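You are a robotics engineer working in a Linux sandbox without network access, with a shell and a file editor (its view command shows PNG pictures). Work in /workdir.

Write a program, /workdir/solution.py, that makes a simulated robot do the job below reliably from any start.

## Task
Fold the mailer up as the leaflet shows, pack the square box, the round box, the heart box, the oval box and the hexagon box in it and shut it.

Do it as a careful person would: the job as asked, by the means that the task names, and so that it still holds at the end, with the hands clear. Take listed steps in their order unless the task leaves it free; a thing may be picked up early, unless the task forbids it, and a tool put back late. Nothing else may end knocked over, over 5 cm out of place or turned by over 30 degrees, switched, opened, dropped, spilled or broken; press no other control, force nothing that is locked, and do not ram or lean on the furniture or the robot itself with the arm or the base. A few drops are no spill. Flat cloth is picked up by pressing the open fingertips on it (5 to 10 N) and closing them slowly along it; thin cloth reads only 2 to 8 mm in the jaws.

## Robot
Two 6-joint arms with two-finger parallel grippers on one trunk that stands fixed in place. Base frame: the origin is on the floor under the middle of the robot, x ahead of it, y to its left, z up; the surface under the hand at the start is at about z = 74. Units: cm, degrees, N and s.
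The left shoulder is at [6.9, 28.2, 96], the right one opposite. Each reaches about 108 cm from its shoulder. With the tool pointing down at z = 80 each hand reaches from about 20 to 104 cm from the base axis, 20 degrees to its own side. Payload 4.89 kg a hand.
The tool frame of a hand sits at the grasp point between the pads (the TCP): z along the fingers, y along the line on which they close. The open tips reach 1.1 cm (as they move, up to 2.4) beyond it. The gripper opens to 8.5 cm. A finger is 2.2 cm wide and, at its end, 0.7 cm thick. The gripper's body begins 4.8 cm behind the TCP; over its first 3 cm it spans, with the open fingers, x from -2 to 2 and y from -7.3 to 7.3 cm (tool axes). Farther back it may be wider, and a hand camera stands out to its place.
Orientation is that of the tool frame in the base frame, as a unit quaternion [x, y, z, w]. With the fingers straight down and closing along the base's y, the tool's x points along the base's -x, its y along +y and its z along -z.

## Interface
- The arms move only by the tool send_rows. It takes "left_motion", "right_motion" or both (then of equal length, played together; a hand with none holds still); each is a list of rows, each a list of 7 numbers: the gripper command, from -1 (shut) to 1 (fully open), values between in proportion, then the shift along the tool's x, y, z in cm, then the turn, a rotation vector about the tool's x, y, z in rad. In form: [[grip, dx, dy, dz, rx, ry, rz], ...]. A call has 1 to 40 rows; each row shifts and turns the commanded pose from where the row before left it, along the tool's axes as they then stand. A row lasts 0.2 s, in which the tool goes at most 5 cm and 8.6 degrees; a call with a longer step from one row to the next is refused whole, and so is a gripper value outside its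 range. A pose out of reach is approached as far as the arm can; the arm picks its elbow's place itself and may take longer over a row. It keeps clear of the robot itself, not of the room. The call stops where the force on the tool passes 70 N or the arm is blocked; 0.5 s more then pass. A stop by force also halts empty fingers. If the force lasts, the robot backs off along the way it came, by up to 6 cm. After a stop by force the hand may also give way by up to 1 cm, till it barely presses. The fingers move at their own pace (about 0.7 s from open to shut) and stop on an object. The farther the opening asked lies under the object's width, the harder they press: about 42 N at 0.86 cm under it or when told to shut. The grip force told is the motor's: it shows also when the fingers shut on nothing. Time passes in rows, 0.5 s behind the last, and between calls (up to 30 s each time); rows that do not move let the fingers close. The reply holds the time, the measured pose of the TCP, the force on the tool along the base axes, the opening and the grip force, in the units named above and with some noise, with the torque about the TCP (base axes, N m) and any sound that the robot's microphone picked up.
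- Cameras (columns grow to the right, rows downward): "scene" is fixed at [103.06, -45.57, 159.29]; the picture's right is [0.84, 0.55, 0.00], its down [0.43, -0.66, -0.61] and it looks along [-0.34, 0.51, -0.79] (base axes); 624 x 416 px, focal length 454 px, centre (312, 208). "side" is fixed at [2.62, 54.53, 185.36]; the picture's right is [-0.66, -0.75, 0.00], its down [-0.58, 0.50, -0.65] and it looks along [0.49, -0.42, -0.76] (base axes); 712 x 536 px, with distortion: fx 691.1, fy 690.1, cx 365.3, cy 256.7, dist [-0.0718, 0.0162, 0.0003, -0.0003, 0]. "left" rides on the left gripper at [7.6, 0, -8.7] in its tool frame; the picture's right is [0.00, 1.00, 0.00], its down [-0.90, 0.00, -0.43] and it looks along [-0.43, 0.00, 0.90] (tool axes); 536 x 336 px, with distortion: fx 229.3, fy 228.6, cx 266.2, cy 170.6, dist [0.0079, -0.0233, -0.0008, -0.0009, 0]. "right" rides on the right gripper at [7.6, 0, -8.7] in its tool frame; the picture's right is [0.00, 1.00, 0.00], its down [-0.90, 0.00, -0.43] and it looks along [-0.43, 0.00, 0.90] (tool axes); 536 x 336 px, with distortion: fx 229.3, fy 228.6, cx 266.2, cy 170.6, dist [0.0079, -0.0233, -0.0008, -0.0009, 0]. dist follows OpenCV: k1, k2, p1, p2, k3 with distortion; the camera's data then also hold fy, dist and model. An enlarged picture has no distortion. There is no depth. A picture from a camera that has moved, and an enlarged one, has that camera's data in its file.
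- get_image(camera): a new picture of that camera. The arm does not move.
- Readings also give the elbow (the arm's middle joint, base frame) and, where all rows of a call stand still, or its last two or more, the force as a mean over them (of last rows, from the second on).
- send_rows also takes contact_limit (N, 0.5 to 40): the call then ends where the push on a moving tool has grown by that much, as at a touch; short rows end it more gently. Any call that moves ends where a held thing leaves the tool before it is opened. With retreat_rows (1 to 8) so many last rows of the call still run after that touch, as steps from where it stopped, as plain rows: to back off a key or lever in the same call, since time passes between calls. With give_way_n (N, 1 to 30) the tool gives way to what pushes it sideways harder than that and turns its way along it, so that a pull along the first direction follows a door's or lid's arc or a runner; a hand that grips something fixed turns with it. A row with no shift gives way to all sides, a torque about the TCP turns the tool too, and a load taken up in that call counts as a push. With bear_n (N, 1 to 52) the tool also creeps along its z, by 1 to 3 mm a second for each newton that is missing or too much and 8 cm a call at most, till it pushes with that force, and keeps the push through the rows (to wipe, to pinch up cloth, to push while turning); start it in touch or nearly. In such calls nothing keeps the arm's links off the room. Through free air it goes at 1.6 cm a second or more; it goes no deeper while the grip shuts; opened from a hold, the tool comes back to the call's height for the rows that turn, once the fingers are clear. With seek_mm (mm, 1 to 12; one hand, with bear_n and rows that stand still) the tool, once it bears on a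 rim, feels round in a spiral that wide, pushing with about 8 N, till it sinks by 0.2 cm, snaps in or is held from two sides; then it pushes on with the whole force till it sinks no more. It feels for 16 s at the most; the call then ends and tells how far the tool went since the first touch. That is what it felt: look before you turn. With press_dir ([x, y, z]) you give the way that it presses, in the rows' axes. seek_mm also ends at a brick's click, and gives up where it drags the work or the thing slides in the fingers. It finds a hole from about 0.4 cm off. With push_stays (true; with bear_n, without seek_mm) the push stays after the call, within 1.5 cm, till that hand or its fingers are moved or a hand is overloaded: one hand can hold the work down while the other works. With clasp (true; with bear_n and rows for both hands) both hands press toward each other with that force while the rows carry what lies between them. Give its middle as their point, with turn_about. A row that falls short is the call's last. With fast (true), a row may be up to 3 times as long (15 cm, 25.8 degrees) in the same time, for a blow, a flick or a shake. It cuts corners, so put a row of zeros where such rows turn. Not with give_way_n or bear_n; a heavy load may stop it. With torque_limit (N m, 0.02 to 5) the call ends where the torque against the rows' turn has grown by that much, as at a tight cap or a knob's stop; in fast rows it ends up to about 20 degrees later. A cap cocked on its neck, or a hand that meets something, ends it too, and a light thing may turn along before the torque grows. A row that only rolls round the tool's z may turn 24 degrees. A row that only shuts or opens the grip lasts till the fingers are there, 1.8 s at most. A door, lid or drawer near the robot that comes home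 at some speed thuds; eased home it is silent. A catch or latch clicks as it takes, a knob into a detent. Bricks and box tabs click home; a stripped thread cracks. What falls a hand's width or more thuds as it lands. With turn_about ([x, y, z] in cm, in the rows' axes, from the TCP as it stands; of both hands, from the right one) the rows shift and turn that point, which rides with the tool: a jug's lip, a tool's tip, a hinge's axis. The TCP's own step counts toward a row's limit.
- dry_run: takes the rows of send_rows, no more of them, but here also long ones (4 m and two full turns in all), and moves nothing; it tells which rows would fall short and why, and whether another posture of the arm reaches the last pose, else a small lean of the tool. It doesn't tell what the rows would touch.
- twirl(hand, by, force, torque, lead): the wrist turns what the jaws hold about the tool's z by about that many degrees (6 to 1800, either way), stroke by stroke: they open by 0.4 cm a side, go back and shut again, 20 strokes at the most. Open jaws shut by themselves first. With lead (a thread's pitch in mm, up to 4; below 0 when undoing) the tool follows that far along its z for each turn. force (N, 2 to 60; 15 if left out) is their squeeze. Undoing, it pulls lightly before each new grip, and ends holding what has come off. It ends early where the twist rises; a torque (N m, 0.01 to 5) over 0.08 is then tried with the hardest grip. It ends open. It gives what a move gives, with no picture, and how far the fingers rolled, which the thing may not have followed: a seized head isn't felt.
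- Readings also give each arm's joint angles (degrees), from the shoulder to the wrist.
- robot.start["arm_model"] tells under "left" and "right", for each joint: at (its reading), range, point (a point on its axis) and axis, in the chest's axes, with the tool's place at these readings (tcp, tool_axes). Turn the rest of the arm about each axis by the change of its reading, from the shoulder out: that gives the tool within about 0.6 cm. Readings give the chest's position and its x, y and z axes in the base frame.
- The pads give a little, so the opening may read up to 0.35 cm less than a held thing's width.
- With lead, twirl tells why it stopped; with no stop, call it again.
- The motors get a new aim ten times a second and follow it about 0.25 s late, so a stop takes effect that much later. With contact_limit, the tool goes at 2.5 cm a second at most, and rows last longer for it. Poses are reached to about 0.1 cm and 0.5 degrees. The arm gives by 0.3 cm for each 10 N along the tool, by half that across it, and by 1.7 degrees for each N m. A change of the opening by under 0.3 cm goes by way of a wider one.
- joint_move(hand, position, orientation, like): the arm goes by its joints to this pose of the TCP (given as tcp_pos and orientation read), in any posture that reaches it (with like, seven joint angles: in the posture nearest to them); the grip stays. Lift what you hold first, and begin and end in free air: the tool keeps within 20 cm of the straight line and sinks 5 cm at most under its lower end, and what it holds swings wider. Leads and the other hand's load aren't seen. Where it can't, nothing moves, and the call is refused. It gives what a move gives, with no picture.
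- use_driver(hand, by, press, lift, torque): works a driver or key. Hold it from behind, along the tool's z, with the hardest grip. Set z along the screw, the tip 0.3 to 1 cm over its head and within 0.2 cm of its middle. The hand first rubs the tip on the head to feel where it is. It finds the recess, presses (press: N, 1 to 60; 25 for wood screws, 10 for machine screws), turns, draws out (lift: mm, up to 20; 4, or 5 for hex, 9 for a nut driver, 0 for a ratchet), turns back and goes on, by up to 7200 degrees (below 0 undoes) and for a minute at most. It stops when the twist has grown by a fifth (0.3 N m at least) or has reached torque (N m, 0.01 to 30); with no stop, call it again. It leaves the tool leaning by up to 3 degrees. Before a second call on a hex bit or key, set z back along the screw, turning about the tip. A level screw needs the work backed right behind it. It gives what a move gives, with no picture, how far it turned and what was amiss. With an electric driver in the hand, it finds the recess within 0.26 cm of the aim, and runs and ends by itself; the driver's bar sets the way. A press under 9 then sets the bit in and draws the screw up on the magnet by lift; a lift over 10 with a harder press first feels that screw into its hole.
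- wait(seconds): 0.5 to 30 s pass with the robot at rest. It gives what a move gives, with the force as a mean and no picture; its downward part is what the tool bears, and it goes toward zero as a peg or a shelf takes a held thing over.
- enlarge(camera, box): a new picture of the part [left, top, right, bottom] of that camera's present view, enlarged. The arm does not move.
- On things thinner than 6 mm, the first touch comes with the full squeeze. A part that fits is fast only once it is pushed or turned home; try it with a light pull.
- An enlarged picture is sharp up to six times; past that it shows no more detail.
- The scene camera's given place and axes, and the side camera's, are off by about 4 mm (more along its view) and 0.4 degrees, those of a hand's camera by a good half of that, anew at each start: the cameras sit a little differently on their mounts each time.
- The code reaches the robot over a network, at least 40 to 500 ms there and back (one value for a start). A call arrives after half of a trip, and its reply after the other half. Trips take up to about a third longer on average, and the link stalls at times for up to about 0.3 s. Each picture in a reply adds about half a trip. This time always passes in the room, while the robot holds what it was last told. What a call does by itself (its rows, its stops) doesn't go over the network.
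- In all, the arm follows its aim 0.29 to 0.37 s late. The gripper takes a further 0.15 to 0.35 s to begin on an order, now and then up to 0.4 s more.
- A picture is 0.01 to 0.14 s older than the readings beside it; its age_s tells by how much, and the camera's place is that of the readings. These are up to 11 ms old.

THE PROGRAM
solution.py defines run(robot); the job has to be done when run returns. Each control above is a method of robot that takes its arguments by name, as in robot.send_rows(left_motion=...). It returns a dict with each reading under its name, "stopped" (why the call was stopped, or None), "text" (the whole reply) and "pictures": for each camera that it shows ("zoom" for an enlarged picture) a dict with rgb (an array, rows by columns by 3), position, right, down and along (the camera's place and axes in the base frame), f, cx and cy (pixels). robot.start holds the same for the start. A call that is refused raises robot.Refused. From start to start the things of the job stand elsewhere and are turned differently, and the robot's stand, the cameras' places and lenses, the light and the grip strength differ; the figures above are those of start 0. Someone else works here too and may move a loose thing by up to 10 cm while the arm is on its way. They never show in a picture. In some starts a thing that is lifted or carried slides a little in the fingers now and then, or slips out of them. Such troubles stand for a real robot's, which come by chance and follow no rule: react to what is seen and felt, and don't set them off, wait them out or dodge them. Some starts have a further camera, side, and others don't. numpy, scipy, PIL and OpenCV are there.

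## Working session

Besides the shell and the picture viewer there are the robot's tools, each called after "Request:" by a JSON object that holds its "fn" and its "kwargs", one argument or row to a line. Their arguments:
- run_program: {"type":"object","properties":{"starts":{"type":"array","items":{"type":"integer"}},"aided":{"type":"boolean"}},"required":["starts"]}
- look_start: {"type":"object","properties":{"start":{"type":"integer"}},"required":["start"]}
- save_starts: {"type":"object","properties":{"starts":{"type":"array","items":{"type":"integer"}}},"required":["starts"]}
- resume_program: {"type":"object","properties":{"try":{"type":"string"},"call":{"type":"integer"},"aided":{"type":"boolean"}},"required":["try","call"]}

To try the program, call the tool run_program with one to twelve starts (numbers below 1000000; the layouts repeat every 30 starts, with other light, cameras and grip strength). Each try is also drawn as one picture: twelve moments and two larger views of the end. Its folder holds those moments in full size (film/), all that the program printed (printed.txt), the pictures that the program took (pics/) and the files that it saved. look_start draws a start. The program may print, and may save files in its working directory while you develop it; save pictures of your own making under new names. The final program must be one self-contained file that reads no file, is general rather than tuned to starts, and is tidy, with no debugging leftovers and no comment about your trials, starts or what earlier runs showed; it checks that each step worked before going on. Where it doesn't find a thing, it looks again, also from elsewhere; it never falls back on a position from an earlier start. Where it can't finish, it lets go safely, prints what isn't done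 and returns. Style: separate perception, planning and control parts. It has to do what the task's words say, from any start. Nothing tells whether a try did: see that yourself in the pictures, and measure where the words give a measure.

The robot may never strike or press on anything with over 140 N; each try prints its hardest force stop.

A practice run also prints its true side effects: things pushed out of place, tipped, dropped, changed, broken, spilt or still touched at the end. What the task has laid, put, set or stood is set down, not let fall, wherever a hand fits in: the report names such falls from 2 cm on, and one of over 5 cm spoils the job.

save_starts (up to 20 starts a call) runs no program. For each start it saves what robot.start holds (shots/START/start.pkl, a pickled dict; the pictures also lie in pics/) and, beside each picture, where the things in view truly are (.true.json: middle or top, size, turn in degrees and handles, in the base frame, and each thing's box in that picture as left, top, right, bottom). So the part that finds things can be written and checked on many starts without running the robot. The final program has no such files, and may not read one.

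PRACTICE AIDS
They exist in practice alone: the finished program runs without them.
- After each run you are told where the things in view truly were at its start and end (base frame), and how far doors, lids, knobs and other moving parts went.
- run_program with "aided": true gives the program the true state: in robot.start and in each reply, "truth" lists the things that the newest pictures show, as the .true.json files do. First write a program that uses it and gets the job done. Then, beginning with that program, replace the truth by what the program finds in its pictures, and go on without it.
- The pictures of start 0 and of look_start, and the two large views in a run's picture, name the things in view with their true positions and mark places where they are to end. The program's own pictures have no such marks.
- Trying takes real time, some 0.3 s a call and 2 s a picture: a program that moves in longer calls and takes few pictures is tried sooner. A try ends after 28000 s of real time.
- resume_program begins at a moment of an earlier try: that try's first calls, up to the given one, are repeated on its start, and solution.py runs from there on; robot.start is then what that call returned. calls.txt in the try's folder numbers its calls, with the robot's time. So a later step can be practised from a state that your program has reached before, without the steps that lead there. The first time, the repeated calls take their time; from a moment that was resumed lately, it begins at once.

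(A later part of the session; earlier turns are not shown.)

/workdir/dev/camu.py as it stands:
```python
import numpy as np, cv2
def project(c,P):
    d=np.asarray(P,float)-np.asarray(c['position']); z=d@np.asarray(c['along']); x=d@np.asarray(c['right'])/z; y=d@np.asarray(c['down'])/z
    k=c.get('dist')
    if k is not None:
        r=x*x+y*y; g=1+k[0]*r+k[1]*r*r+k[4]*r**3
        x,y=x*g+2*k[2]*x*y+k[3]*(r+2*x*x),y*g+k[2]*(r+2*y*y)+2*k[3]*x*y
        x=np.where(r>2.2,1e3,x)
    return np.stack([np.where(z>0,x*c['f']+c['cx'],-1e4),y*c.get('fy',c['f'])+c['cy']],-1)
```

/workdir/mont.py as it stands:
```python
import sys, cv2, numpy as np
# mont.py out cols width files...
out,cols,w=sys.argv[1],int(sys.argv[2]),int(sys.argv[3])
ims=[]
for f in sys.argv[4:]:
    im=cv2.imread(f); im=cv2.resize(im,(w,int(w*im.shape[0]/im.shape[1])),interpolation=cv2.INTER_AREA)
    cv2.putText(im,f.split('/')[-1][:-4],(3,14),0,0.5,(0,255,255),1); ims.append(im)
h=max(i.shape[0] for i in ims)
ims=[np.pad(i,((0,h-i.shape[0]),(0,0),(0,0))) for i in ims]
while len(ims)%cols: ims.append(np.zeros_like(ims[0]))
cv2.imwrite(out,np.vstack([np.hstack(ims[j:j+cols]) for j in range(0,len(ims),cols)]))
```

Request:
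{"fn": "run_program", "kwargs": {
  "starts": [3,6,10,13,15,17],
  "aided": true
}}

```text
start 3: the program ran to its end; ended at 48 s after 29 calls; force stops 0; side effects: none; picture: runs/044_start3/film.png
truly, at the start (base frame, cm): mailer middle [82.9, -5.0, 74.1], turned 27.0 degrees; square box middle [83.9, -36.0, 75.5], turned 158.0 degrees; mailer inside top [82.8, -4.8, 74.3], turned 27.0 degrees; round box middle [82.4, 28.8, 75.5], turned -147.0 degrees; heart box middle [95.5, -28.6, 75.3], turned 5.0 degrees; oval box middle [74.6, 27.3, 75.4], turned 38.0 degrees; hexagon box middle [69.6, -21.3, 75.5], turned 161.0 degrees; mailer left front ear middle [77.3, -18.5, 74.1], turned to -0.0 degrees (shut 90.0, open 0.0); mailer left side middle [72.9, -10.2, 74.1], turned to 0.0 degrees (shut 90.0, open 0.0); mailer left lid wing middle [65.4, 6.4, 74.1], turned to 0.0 degrees (shut 90.0, open 0.0); mailer wall top middle [88.3, -15.3, 74.1], turned to -0.0 degrees (shut 90.0, open 0.0); mailer inner wall middle [89.3, -17.4, 74.1], turned to 0.0 degrees (shut 90.0, open 0.0); mailer front wall middle [87.2, -13.2, 74.1], turned to -0.0 degrees (shut 90.0, open 0.0); mailer left back ear middle [68.8, -2.0, 74.1], turned to 0.0 degrees (shut 90.0, open 0.0); mailer lid flap middle [70.9, 18.2, 74.1], turned to 0.0 degrees (shut 90.0, open 0.0); mailer lid middle [74.7, 10.9, 74.1], turned to -0.0 degrees (shut 90.0, open 0.0)
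truly, at the end (base frame, cm): mailer middle [82.9, -5.0, 74.1], turned 27.0 degrees; square box middle [83.9, -36.0, 75.5], turned 158.0 degrees; mailer inside top [82.8, -4.8, 74.3], turned 27.0 degrees; round box middle [82.4, 28.8, 75.5], turned -147.0 degrees; heart box middle [95.5, -28.6, 75.3], turned 5.0 degrees; oval box middle [74.6, 27.3, 75.4], turned 38.0 degrees; hexagon box middle [69.6, -21.3, 75.5], turned 161.0 degrees; mailer lid flap middle [70.9, 18.2, 74.1], turned to 0.0 degrees (shut 90.0, open 0.0); mailer left front ear middle [77.3, -18.5, 74.1], turned to -0.0 degrees (shut 90.0, open 0.0)
truly, parts that move: mailer left front ear turns from 90 (shut) to 0 (open) degrees: -0 at the start, -0 to -0 on the way, -0 at the end; mailer left side turns from 90 (shut) to 0 (open) degrees: 0 at the start, 0 to 0 on the way, 0 at the end; mailer left lid wing turns from 90 (shut) to 0 (open) degrees: 0 at the start, 0 to 0 on the way, 0 at the end; mailer wall top turns from 90 (shut) to 0 (open) degrees: -0 at the start, -0 to -0 on the way, -0 at the end; mailer inner wall turns from 90 (shut) to 0 (open) degrees: 0 at the start, 0 to 0 on the way, 0 at the end; mailer front wall turns from 90 (shut) to 0 (open) degrees: -0 at the start, -0 to -0 on the way, -0 at the end; mailer left back ear turns from 90 (shut) to 0 (open) degrees: 0 at the start, 0 to 0 on the way, 0 at the end; mailer lid flap turns from 90 (shut) to 0 (open) degrees: 0 at the start, 0 to 0 on the way, 0 at the end
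located [82.9 -5.  74. ] 27.281211122548413

start 6: the program ran to its end; ended at 46 s after 29 calls; force stops 0; side effects: none; picture: runs/044_start6/film.png
truly, at the start (base frame, cm): mailer middle [76.1, -0.2, 74.1], turned -30.0 degrees; square box middle [68.3, -27.4, 75.5], turned 29.0 degrees; mailer inside top [76.2, 0.0, 74.3], turned -30.0 degrees; round box middle [90.7, 39.4, 75.5], turned 85.0 degrees; heart box middle [86.4, -21.5, 75.3], turned 93.0 degrees; oval box middle [83.3, 34.3, 75.4], turned -166.0 degrees; hexagon box middle [76.3, -28.4, 75.5], turned -59.0 degrees; mailer inner wall middle [69.1, -12.2, 74.1], turned to 0.0 degrees (shut 90.0, open 0.0); mailer wall top middle [70.3, -10.2, 74.1], turned to -0.0 degrees (shut 90.0, open 0.0); mailer front wall middle [71.5, -8.2, 74.1], turned to -0.0 degrees (shut 90.0, open 0.0); mailer right front ear middle [81.1, -13.9, 74.1], turned to -0.0 degrees (shut 90.0, open 0.0); mailer left front ear middle [61.7, -2.7, 74.1], turned to -0.0 degrees (shut 90.0, open 0.0); mailer right side middle [85.8, -5.8, 74.1], turned to 0.0 degrees (shut 90.0, open 0.0); mailer left side middle [66.4, 5.5, 74.1], turned to 0.0 degrees (shut 90.0, open 0.0)
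truly, at the end (base frame, cm): mailer middle [76.1, -0.2, 74.1], turned -30.0 degrees; square box middle [68.3, -27.4, 75.5], turned 29.0 degrees; mailer inside top [76.2, 0.0, 74.3], turned -30.0 degrees; round box middle [90.7, 39.4, 75.5], turned 85.0 degrees; heart box middle [86.4, -21.5, 75.3], turned 93.0 degrees; oval box middle [83.3, 34.3, 75.4], turned -166.0 degrees; hexagon box middle [76.3, -28.4, 75.5], turned -59.0 degrees; mailer left lid wing middle [76.4, 20.7, 74.1], turned to 0.0 degrees (shut 90.0, open 0.0); mailer left back ear middle [71.0, 13.4, 74.1], turned to 0.0 degrees (shut 90.0, open 0.0); mailer inner wall middle [69.1, -12.2, 74.1], turned to 0.0 degrees (shut 90.0, open 0.0); mailer lid flap middle [89.2, 22.5, 74.1], turned to 0.0 degrees (shut 90.0, open 0.0)
truly, parts that move: mailer inner wall turns from 90 (shut) to 0 (open) degrees: 0 at the start, 0 to 0 on the way, 0 at the end; mailer wall top turns from 90 (shut) to 0 (open) degrees: -0 at the start, -0 to -0 on the way, -0 at the end; mailer front wall turns from 90 (shut) to 0 (open) degrees: -0 at the start, -0 to -0 on the way, -0 at the end; mailer right front ear turns from 90 (shut) to 0 (open) degrees: -0 at the start, -0 to -0 on the way, -0 at the end; mailer left front ear turns from 90 (shut) to 0 (open) degrees: -0 at the start, -0 to -0 on the way, -0 at the end; mailer right side turns from 90 (shut) to 0 (open) degrees: 0 at the start, 0 to 0 on the way, 0 at the end; mailer left side turns from 90 (shut) to 0 (open) degrees: 0 at the start, 0 to 0 on the way, 0 at the end; mailer left lid wing turns from 90 (shut) to 0 (open) degrees: 0 at the start, 0 to 0 on the way, 0 at the end
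located [76.1 -0.2 74. ] -30.14138555207534

start 10: the program ran to its end; ended at 49 s after 29 calls; force stops 0; side effects: none; picture: runs/044_start10/film.png
truly, at the start (base frame, cm): mailer middle [84.0, 0.3, 74.1], turned 24.0 degrees; square box middle [96.7, -25.9, 75.5], turned 102.0 degrees; mailer inside top [83.9, 0.4, 74.3], turned 24.0 degrees; round box middle [89.9, 33.5, 75.5], turned 21.0 degrees; heart box middle [87.1, -22.9, 75.3], turned -21.0 degrees; oval box middle [96.0, 46.2, 75.4], turned -15.0 degrees; hexagon box middle [77.1, -23.9, 75.5], turned 67.0 degrees; mailer left lid wing middle [67.2, 12.6, 74.1], turned to 0.0 degrees (shut 90.0, open 0.0); mailer lid flap middle [73.2, 24.1, 74.1], turned to 0.0 degrees (shut 90.0, open 0.0); mailer lid middle [76.6, 16.6, 74.1], turned to -0.0 degrees (shut 90.0, open 0.0); mailer left back ear middle [70.0, 4.0, 74.1], turned to 0.0 degrees (shut 90.0, open 0.0); mailer left front ear middle [77.6, -12.9, 74.1], turned to -0.0 degrees (shut 90.0, open 0.0); mailer back wall middle [80.2, 8.7, 74.1], turned to -0.0 degrees (shut 90.0, open 0.0); mailer right lid wing middle [85.8, 21.0, 74.1], turned to 0.0 degrees (shut 90.0, open 0.0); mailer left side middle [73.7, -4.3, 74.1], turned to 0.0 degrees (shut 90.0, open 0.0); mailer inner wall middle [89.7, -12.5, 74.1], turned to 0.0 degrees (shut 90.0, open 0.0)
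truly, at the end (base frame, cm): mailer middle [84.0, 0.3, 74.1], turned 24.0 degrees; square box middle [96.7, -25.9, 75.5], turned 102.0 degrees; mailer inside top [83.9, 0.4, 74.3], turned 24.0 degrees; round box middle [89.9, 33.5, 75.5], turned 21.0 degrees; heart box middle [87.1, -22.9, 75.3], turned -21.0 degrees; oval box middle [96.0, 46.2, 75.4], turned -15.0 degrees; hexagon box middle [77.1, -23.9, 75.5], turned 67.0 degrees; mailer lid flap middle [73.2, 24.1, 74.1], turned to 0.0 degrees (shut 90.0, open 0.0); mailer lid middle [76.6, 16.6, 74.1], turned to -0.0 degrees (shut 90.0, open 0.0); mailer left lid wing middle [67.2, 12.6, 74.1], turned to 0.0 degrees (shut 90.0, open 0.0); mailer right lid wing middle [85.8, 21.0, 74.1], turned to 0.0 degrees (shut 90.0, open 0.0)
truly, parts that move: mailer left lid wing turns from 90 (shut) to 0 (open) degrees: 0 at the start, 0 to 0 on the way, 0 at the end; mailer lid flap turns from 90 (shut) to 0 (open) degrees: 0 at the start, 0 to 0 on the way, 0 at the end; mailer lid turns from 90 (shut) to 0 (open) degrees: -0 at the start, -0 to -0 on the way, -0 at the end; mailer left back ear turns from 90 (shut) to 0 (open) degrees: 0 at the start, 0 to 0 on the way, 0 at the end; mailer left front ear turns from 90 (shut) to 0 (open) degrees: -0 at the start, -0 to -0 on the way, -0 at the end; mailer back wall turns from 90 (shut) to 0 (open) degrees: -0 at the start, -0 to -0 on the way, -0 at the end; mailer right lid wing turns from 90 (shut) to 0 (open) degrees: 0 at the start, 0 to 0 on the way, 0 at the end; mailer left side turns from 90 (shut) to 0 (open) degrees: 0 at the start, 0 to 0 on the way, 0 at the end
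located [84.   0.3 74. ] 24.417465748779506
[6] ['right hand out of reach, approached as far as the arm can: row 6 (row 6: joint 3 at its end (1 is at the shoulder); short by 3.3 cm and 0.0 degrees)']
SHORT right [-3.67  3.96 26.57] [-1.48  5.46 24.  ]
SHORT right [ 11.35 -26.17  13.77] [ 10.7 -26.2  14. ]

start 13: the program ran to its end; ended at 36 s after 25 calls; force stops 0; side effects: none; picture: runs/044_start13/film.png
truly, at the start (base frame, cm): mailer middle [79.0, 5.8, 74.1], turned -172.0 degrees; square box middle [73.1, -29.5, 75.5], turned -125.0 degrees; mailer inside top [79.0, 5.6, 74.3], turned -172.0 degrees; round box middle [73.4, 32.4, 75.5], turned -131.0 degrees; heart box middle [108.9, -18.6, 75.3], turned 116.0 degrees; oval box middle [99.7, 27.6, 75.4], turned -62.0 degrees; hexagon box middle [81.9, -32.9, 75.5], turned -91.0 degrees; mailer right front ear middle [66.7, 13.6, 74.1], turned to -0.0 degrees (shut 90.0, open 0.0); mailer right side middle [67.9, 4.3, 74.1], turned to 0.0 degrees (shut 90.0, open 0.0); mailer right lid wing middle [71.3, -13.6, 74.1], turned to 0.0 degrees (shut 90.0, open 0.0); mailer lid flap middle [82.4, -20.2, 74.1], turned to 0.0 degrees (shut 90.0, open 0.0); mailer inner wall middle [77.2, 19.6, 74.1], turned to 0.0 degrees (shut 90.0, open 0.0); mailer wall top middle [77.5, 17.3, 74.1], turned to -0.0 degrees (shut 90.0, open 0.0); mailer front wall middle [77.8, 14.9, 74.1], turned to -0.0 degrees (shut 90.0, open 0.0); mailer right back ear middle [69.1, -4.8, 74.1], turned to 0.0 degrees (shut 90.0, open 0.0); mailer lid middle [81.4, -12.0, 74.1], turned to 0.0 degrees (shut 90.0, open 0.0)
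truly, at the end (base frame, cm): mailer middle [79.0, 5.8, 74.1], turned -172.0 degrees; square box middle [73.1, -29.5, 75.5], turned -125.0 degrees; mailer inside top [79.0, 5.6, 74.3], turned -172.0 degrees; round box middle [73.4, 32.4, 75.5], turned -131.0 degrees; heart box middle [108.9, -18.6, 75.3], turned 116.0 degrees; oval box middle [99.7, 27.6, 75.4], turned -62.0 degrees; hexagon box middle [81.9, -32.9, 75.5], turned -91.0 degrees; mailer inner wall middle [77.2, 19.6, 74.1], turned to 0.0 degrees (shut 90.0, open 0.0); mailer wall top middle [77.5, 17.3, 74.1], turned to -0.0 degrees (shut 90.0, open 0.0); mailer lid flap middle [82.4, -20.2, 74.1], turned to 0.0 degrees (shut 90.0, open 0.0); mailer right front ear middle [66.7, 13.6, 74.1], turned to -0.0 degrees (shut 90.0, open 0.0); mailer right lid wing middle [71.3, -13.6, 74.1], turned to 0.0 degrees (shut 90.0, open 0.0); mailer front wall middle [77.8, 14.9, 74.1], turned to -0.0 degrees (shut 90.0, open 0.0)
truly, parts that move: mailer right front ear turns from 90 (shut) to 0 (open) degrees: -0 at the start, -0 to -0 on the way, -0 at the end; mailer right side turns from 90 (shut) to 0 (open) degrees: 0 at the start, 0 to 0 on the way, 0 at the end; mailer right lid wing turns from 90 (shut) to 0 (open) degrees: 0 at the start, 0 to 0 on the way, 0 at the end; mailer lid flap turns from 90 (shut) to 0 (open) degrees: 0 at the start, 0 to 0 on the way, 0 at the end; mailer inner wall turns from 90 (shut) to 0 (open) degrees: 0 at the start, 0 to 0 on the way, 0 at the end; mailer wall top turns from 90 (shut) to 0 (open) degrees: -0 at the start, -0 to -0 on the way, -0 at the end; mailer front wall turns from 90 (shut) to 0 (open) degrees: -0 at the start, -0 to -0 on the way, -0 at the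 end; mailer right back ear turns from 90 (shut) to 0 (open) degrees: 0 at the start, 0 to 0 on the way, 0 at the end
located [79.   5.8 74. ] -172.3210361926313

start 15: the program ran to its end; ended at 44 s after 29 calls; force stops 0; side effects: none; picture: runs/044_start15/film.png
truly, at the start (base frame, cm): mailer middle [82.3, -9.2, 74.1], turned 2.0 degrees; square box middle [72.3, -39.2, 75.5], turned -118.0 degrees; mailer inside top [82.3, -9.0, 74.3], turned 2.0 degrees; round box middle [66.6, -3.6, 75.5], turned 173.0 degrees; heart box middle [79.3, -48.2, 75.3], turned 50.0 degrees; oval box middle [75.1, 24.3, 75.4], turned -58.0 degrees; hexagon box middle [89.9, -33.6, 75.5], turned -149.0 degrees; mailer left lid wing middle [71.4, 8.6, 74.1], turned to 0.0 degrees (shut 90.0, open 0.0); mailer left back ear middle [70.8, -0.5, 74.1], turned to 0.0 degrees (shut 90.0, open 0.0); mailer lid flap middle [81.3, 17.0, 74.1], turned to 0.0 degrees (shut 90.0, open 0.0); mailer lid middle [81.6, 8.7, 74.1], turned to 0.0 degrees (shut 90.0, open 0.0); mailer left side middle [71.1, -9.6, 74.1], turned to 0.0 degrees (shut 90.0, open 0.0); mailer back wall middle [81.9, 0.0, 74.1], turned to -0.0 degrees (shut 90.0, open 0.0); mailer left front ear middle [71.5, -19.0, 74.1], turned to -0.0 degrees (shut 90.0, open 0.0); mailer inner wall middle [82.8, -23.1, 74.1], turned to 0.0 degrees (shut 90.0, open 0.0); mailer right lid wing middle [91.8, 9.4, 74.1], turned to 0.0 degrees (shut 90.0, open 0.0)
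truly, at the end (base frame, cm): mailer middle [82.3, -9.2, 74.1], turned 2.0 degrees; square box middle [72.3, -39.2, 75.5], turned -118.0 degrees; mailer inside top [82.3, -9.0, 74.3], turned 2.0 degrees; round box middle [66.6, -3.6, 75.5], turned 173.0 degrees; heart box middle [79.3, -48.2, 75.3], turned 50.0 degrees; oval box middle [75.1, 24.3, 75.4], turned -58.0 degrees; hexagon box middle [89.9, -33.6, 75.5], turned -149.0 degrees; mailer left front ear middle [71.5, -19.0, 74.1], turned to -0.0 degrees (shut 90.0, open 0.0); mailer inner wall middle [82.8, -23.1, 74.1], turned to 0.0 degrees (shut 90.0, open 0.0); mailer wall top middle [82.7, -20.8, 74.1], turned to -0.0 degrees (shut 90.0, open 0.0); mailer front wall middle [82.6, -18.4, 74.1], turned to -0.0 degrees (shut 90.0, open 0.0); mailer lid flap middle [81.3, 17.0, 74.1], turned to 0.0 degrees (shut 90.0, open 0.0)
truly, parts that move: mailer left lid wing turns from 90 (shut) to 0 (open) degrees: 0 at the start, 0 to 0 on the way, 0 at the end; mailer left back ear turns from 90 (shut) to 0 (open) degrees: 0 at the start, 0 to 0 on the way, 0 at the end; mailer lid flap turns from 90 (shut) to 0 (open) degrees: 0 at the start, 0 to 0 on the way, 0 at the end; mailer lid turns from 90 (shut) to 0 (open) degrees: 0 at the start, 0 to 0 on the way, 0 at the end; mailer left side turns from 90 (shut) to 0 (open) degrees: 0 at the start, 0 to 0 on the way, 0 at the end; mailer back wall turns from 90 (shut) to 0 (open) degrees: -0 at the start, -0 to -0 on the way, -0 at the end; mailer left front ear turns from 90 (shut) to 0 (open) degrees: -0 at the start, -0 to -0 on the way, -0 at the end; mailer inner wall turns from 90 (shut) to 0 (open) degrees: 0 at the start, 0 to 0 on the way, 0 at the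 end
located [82.3 -9.2 74. ] 2.2394759379518945
[21] ['left hand out of reach, approached as far as the arm can: row 13 (row 13: joint 3 at its end (1 is at the shoulder); short by 1.1 cm and 0.0 degrees)']
SHORT left [ 0.15  6.76 24.26] [ 0.77  6.   24.  ]

start 17: the program ran to its end; ended at 47 s after 27 calls; force stops 0; side effects: none; picture: runs/044_start17/film.png
truly, at the start (base frame, cm): mailer middle [77.1, -12.4, 74.1], turned 21.0 degrees; square box middle [78.9, -37.2, 75.5], turned 174.0 degrees; mailer inside top [77.0, -12.2, 74.3], turned 21.0 degrees; round box middle [65.4, 25.6, 75.5], turned 12.0 degrees; heart box middle [62.6, -32.3, 75.3], turned -45.0 degrees; oval box middle [87.0, 20.6, 75.4], turned 97.0 degrees; hexagon box middle [98.3, -34.1, 75.5], turned -96.0 degrees; mailer lid flap middle [67.9, 12.1, 74.1], turned to 0.0 degrees (shut 90.0, open 0.0); mailer left front ear middle [69.9, -25.1, 74.1], turned to -0.0 degrees (shut 90.0, open 0.0); mailer left lid wing middle [61.1, 1.0, 74.1], turned to 0.0 degrees (shut 90.0, open 0.0); mailer lid middle [70.8, 4.4, 74.1], turned to -0.0 degrees (shut 90.0, open 0.0); mailer left side middle [66.6, -16.4, 74.1], turned to 0.0 degrees (shut 90.0, open 0.0); mailer inner wall middle [82.0, -25.5, 74.1], turned to 0.0 degrees (shut 90.0, open 0.0); mailer wall top middle [81.2, -23.3, 74.1], turned to -0.0 degrees (shut 90.0, open 0.0); mailer front wall middle [80.3, -21.0, 74.1], turned to -0.0 degrees (shut 90.0, open 0.0); mailer left back ear middle [63.4, -7.8, 74.1], turned to 0.0 degrees (shut 90.0, open 0.0)
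truly, at the end (base frame, cm): mailer middle [77.1, -12.4, 74.1], turned 21.0 degrees; square box middle [78.9, -37.2, 75.5], turned 174.0 degrees; mailer inside top [77.0, -12.2, 74.3], turned 21.0 degrees; round box middle [65.4, 25.6, 75.5], turned 12.0 degrees; heart box middle [62.6, -32.3, 75.3], turned -45.0 degrees; oval box middle [87.0, 20.6, 75.4], turned 97.0 degrees; hexagon box middle [98.3, -34.1, 75.5], turned -96.0 degrees; mailer left front ear middle [69.9, -25.1, 74.1], turned to -0.0 degrees (shut 90.0, open 0.0); mailer inner wall middle [82.0, -25.5, 74.1], turned to 0.0 degrees (shut 90.0, open 0.0); mailer wall top middle [81.2, -23.3, 74.1], turned to -0.0 degrees (shut 90.0, open 0.0); mailer left side middle [66.6, -16.4, 74.1], turned to 0.0 degrees (shut 90.0, open 0.0); mailer front wall middle [80.3, -21.0, 74.1], turned to -0.0 degrees (shut 90.0, open 0.0); mailer lid flap middle [67.9, 12.1, 74.1], turned to 0.0 degrees (shut 90.0, open 0.0)
truly, parts that move: mailer lid flap turns from 90 (shut) to 0 (open) degrees: 0 at the start, 0 to 0 on the way, 0 at the end; mailer left front ear turns from 90 (shut) to 0 (open) degrees: -0 at the start, -0 to -0 on the way, -0 at the end; mailer left lid wing turns from 90 (shut) to 0 (open) degrees: 0 at the start, 0 to 0 on the way, 0 at the end; mailer lid turns from 90 (shut) to 0 (open) degrees: -0 at the start, -0 to -0 on the way, -0 at the end; mailer left side turns from 90 (shut) to 0 (open) degrees: 0 at the start, 0 to 0 on the way, 0 at the end; mailer inner wall turns from 90 (shut) to 0 (open) degrees: 0 at the start, 0 to 0 on the way, 0 at the end; mailer wall top turns from 90 (shut) to 0 (open) degrees: -0 at the start, -0 to -0 on the way, -0 at the end; mailer front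 wall turns from 90 (shut) to 0 (open) degrees: -0 at the start, -0 to -0 on the way, -0 at the end
located [ 77.1 -12.4  74. ] 20.556045219583467
```

```bash
cd /workdir; ls -d runs/04[4-9]*; ls -l --time-style=full-iso runs/04[4-9]*/views.pkl
```

```text
runs/044_start10
runs/044_start13
runs/044_start15
runs/044_start17
runs/044_start3
runs/044_start6
-rw-r--r-- 1 agent agent 7577448 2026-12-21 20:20:35.794966694 +0000 runs/044_start10/views.pkl
-rw-r--r-- 1 agent agent 6495303 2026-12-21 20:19:48.962965080 +0000 runs/044_start13/views.pkl
-rw-r--r-- 1 agent agent 7577474 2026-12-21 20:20:01.106965498 +0000 runs/044_start15/views.pkl
-rw-r--r-- 1 agent agent 7037042 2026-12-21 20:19:55.970965321 +0000 runs/044_start17/views.pkl
-rw-r--r-- 1 agent agent 7577250 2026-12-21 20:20:01.242965503 +0000 runs/044_start3/views.pkl
-rw-r--r-- 1 agent agent 7577923 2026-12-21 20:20:31.982966562 +0000 runs/044_start6/views.pkl
```

```bash
cd /workdir; python3 mont.py pics/m.png 4 480 $(ls runs/044_start13/pics/*.png | grep -v 000_| head -12) $(ls runs/044_start10/pics/*.png| grep -v 000_ | head -4)  $(ls runs/044_start17/pics/*.png| grep -v 000_ | tail -8)
```

```text
(no output)
```

View /workdir/pics/m.png

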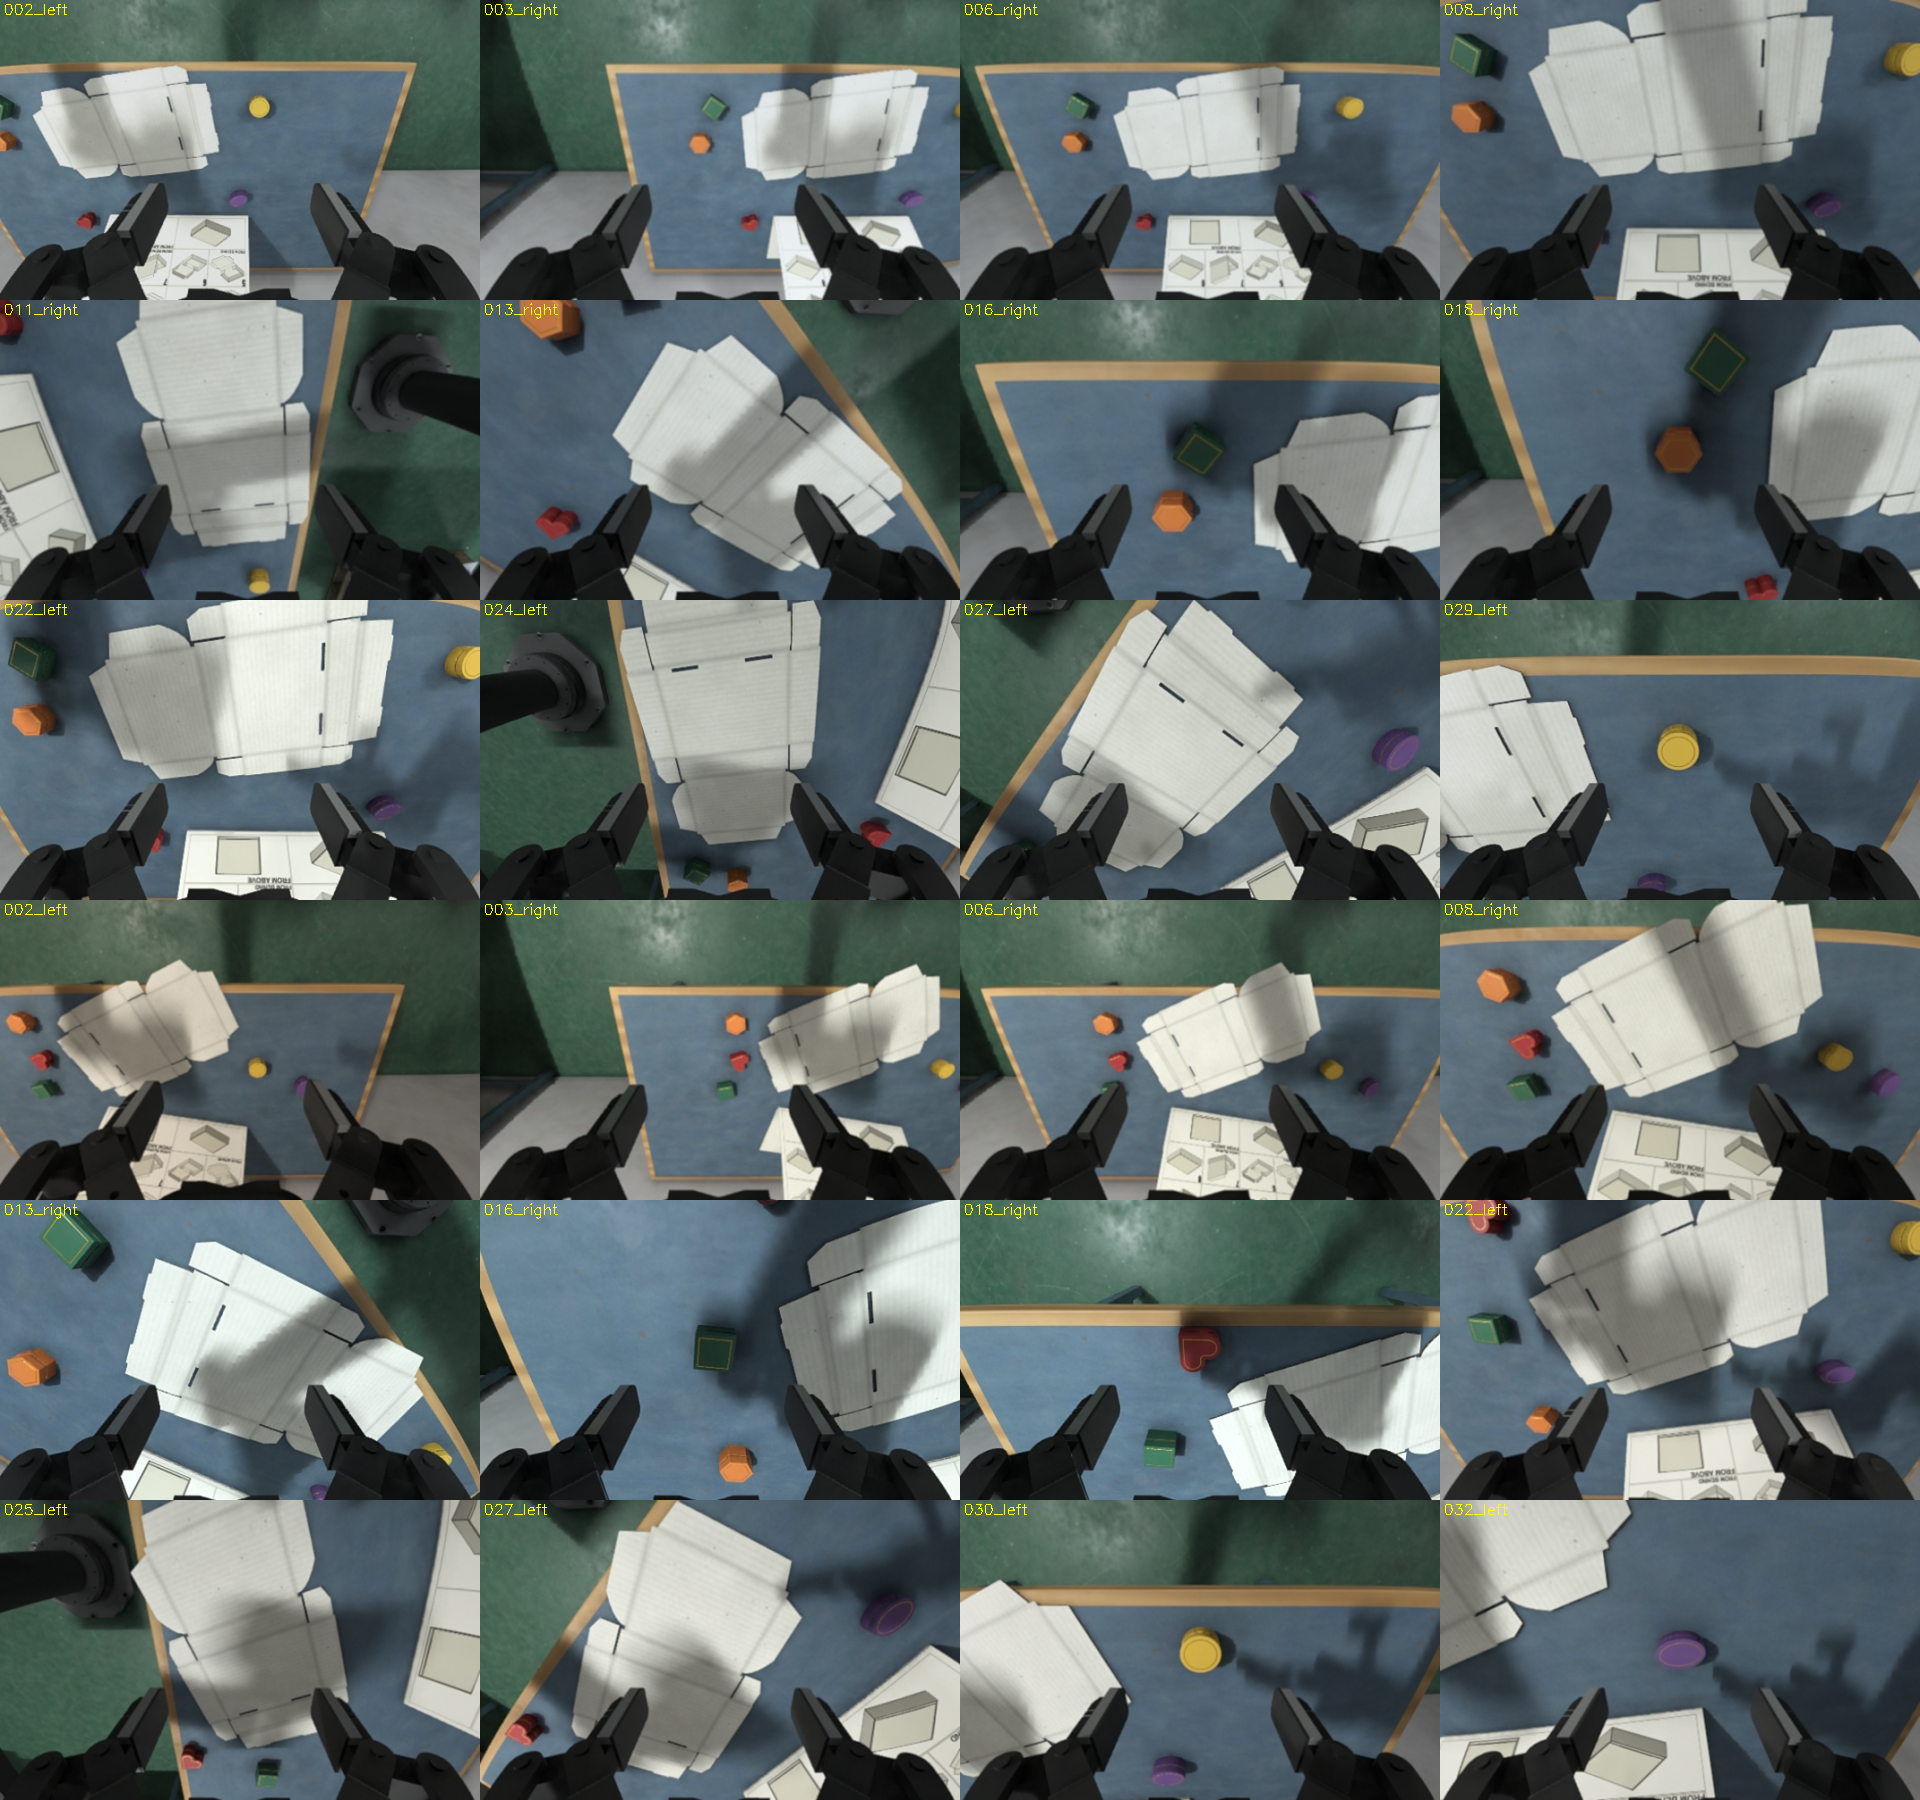

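```bash
cd /workdir; cat > tmp3.py <<'E'
import sys,pickle,glob; sys.path.insert(0,'dev')
import numpy as np,cv2
from camu import project
D=pickle.load(open('runs/044_start17/views.pkl','rb'))
k=28
xs=np.arange(-15,15,1/k); ys=np.arange(-18,30,1/k)
Yg,Xg=np.meshgrid(ys,xs)
P=np.stack([Xg,Yg,Xg*0+.3],-1)@D['M'].T+D['c']
acc=[]
for n in(17,13,3,6):
  D=pickle.load(open(f'runs/044_start{n}/views.pkl','rb'));P=np.stack([Xg,Yg,Xg*0+.3],-1)@D['M'].T+D['c']
  for v in D['views']:
    if v[0]=='calib':
        uv=project(v[2],P).astype(np.float32); acc.append(cv2.remap(v[2]['rgb'],uv[...,0]-.5,uv[...,1]-.5,cv2.INTER_CUBIC))
im=np.median(acc,0).astype(np.uint8)
for x in range(-14,15,2): cv2.line(im,(0,int((x+15)*k)),(12,int((x+15)*k)),(255,255,0)); cv2.putText(im,str(x),(14,int((x+15)*k)+4),0,.4,(255,255,0))
for y in range(-16,30,2): cv2.line(im,(int((y+18)*k),0),(int((y+18)*k),12),(255,255,0)); cv2.putText(im,str(y),(int((y+18)*k)-6,24),0,.4,(255,255,0))
cv2.imwrite('pics/m.png',im[...,::-1])
g=np.median(acc,0).min(-1); m=(g>115).astype(np.uint8)
c=max(cv2.findContours(m,cv2.RETR_EXTERNAL,cv2.CHAIN_APPROX_NONE)[0],key=len)
c=cv2.approxPolyDP(c,2,True)[:,0]; print([(round(b/k-15,2),round(a/k-18,2)) for a,b in c.tolist()])
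# finger mask
A=np.array([v[2]['rgb'].max(-1) for n in(17,13,3,6,10,15) for v in pickle.load(open(f'runs/044_start{n}/views.pkl','rb'))['views']]).astype(float)
B=np.array([v[2]['rgb'].astype(float)[...,2]-v[2]['rgb'][...,0] for n in(17,13,3,6,10,15) for v in pickle.load(open(f'runs/044_start{n}/views.pkl','rb'))['views']])
m=np.mean((np.abs(B)<10)&(A<100),0)
m2=cv2.dilate((m>.22).astype(np.uint8),np.ones((7,7))); m2[:170]=0
for c in cv2.findContours(m2,cv2.RETR_EXTERNAL,cv2.CHAIN_APPROX_NONE)[0]:
    if len(c)>100: print(cv2.approxPolyDP(c,4,True)[:,0].tolist())
E
python3 tmp3.py
```

```text
[(-8.14, -15.96), (-7.64, -15.93), (-7.5, -15.79), (-6.96, -15.79), (-6.82, -15.93), (-6.29, -16.04), (-6.21, -16.18), (-3.64, -16.25), (-3.11, -15.93), (3.11, -16.0), (3.54, -16.29), (3.93, -16.32), (6.32, -16.29), (7.0, -15.93), (8.43, -15.89), (8.61, -15.43), (8.79, -13.79), (8.86, -11.89), (9.0, -11.79), (9.04, -11.46), (9.29, -11.25), (9.39, -11.29), (9.5, -11.79), (9.89, -12.21), (11.93, -12.14), (12.68, -10.75), (12.89, -10.61), (13.07, -9.82), (13.07, -9.11), (13.25, -8.93), (13.18, -6.86), (13.36, -6.43), (13.25, -3.57), (13.29, 6.32), (13.07, 7.32), (13.11, 9.68), (12.11, 11.5), (11.82, 11.61), (9.71, 11.54), (9.46, 11.25), (9.46, 10.79), (9.32, 10.93), (9.32, 10.75), (8.75, 11.61), (9.0, 11.93), (9.57, 12.07), (10.39, 12.68), (11.36, 13.93), (12.04, 15.25), (12.0, 22.36), (11.5, 22.71), (8.89, 23.64), (8.68, 24.32), (7.96, 24.61), (7.86, 25.29), (7.46, 26.43), (7.18, 26.68), (7.21, 26.89), (7.04, 27.43), (6.82, 27.61), (5.39, 27.61), (4.29, 27.71), (4.11, 27.82), (-0.04, 27.89), (-3.43, 27.86), (-3.75, 27.75), (-6.0, 27.75), (-7.04, 27.61), (-7.39, 26.86), (-8.11, 24.68), (-8.68, 24.36), (-8.79, 23.79), (-9.07, 23.57), (-11.5, 22.64), (-11.93, 22.36), (-11.96, 18.82), (-12.11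, 17.36), (-12.0, 15.29), (-10.61, 12.96), (-10.0, 12.36), (-9.32, 11.93), (-9.04, 11.89), (-8.79, 11.57), (-9.18, 11.14), (-9.25, 10.82), (-9.21, 7.04), (-9.43, 6.89), (-9.5, 10.71), (-9.64, 11.57), (-11.68, 11.61), (-12.0, 11.46), (-12.29, 11.18), (-13.07, 9.54), (-13.14, 6.96), (-13.36, 6.39), (-13.29, -6.61), (-13.07, -7.21), (-13.11, -10.29), (-12.07, -12.21), (-10.14, -12.25), (-9.68, -12.14), (-9.5, -11.75), (-9.5, -10.96), (-9.43, -11.04), (-9.54, -7.07), (-9.39, -7.0), (-9.25, -7.14), (-9.39, -8.86), (-9.36, -11.18), (-9.29, -11.39), (-9.04, -11.43), (-8.86, -11.71), (-8.61, -15.18), (-8.46, -15.43), (-8.46, -15.75)]
[[191, 331], [338, 335], [326, 321], [307, 317], [267, 324], [218, 317]]
[[344, 205], [341, 244], [364, 303], [371, 306], [359, 335], [535, 335], [533, 317], [503, 280], [477, 270], [447, 273], [415, 254], [387, 216], [368, 204]]
[[189, 209], [181, 202], [159, 206], [140, 220], [113, 254], [88, 271], [51, 268], [29, 277], [1, 300], [0, 335], [180, 335], [163, 304], [192, 243]]
[[510, 170], [521, 178], [512, 183], [516, 192], [535, 185], [535, 170]]
[[45, 170], [0, 170], [0, 229], [14, 225], [19, 214], [26, 216], [28, 202], [19, 196], [26, 189], [38, 189], [46, 179]]
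```

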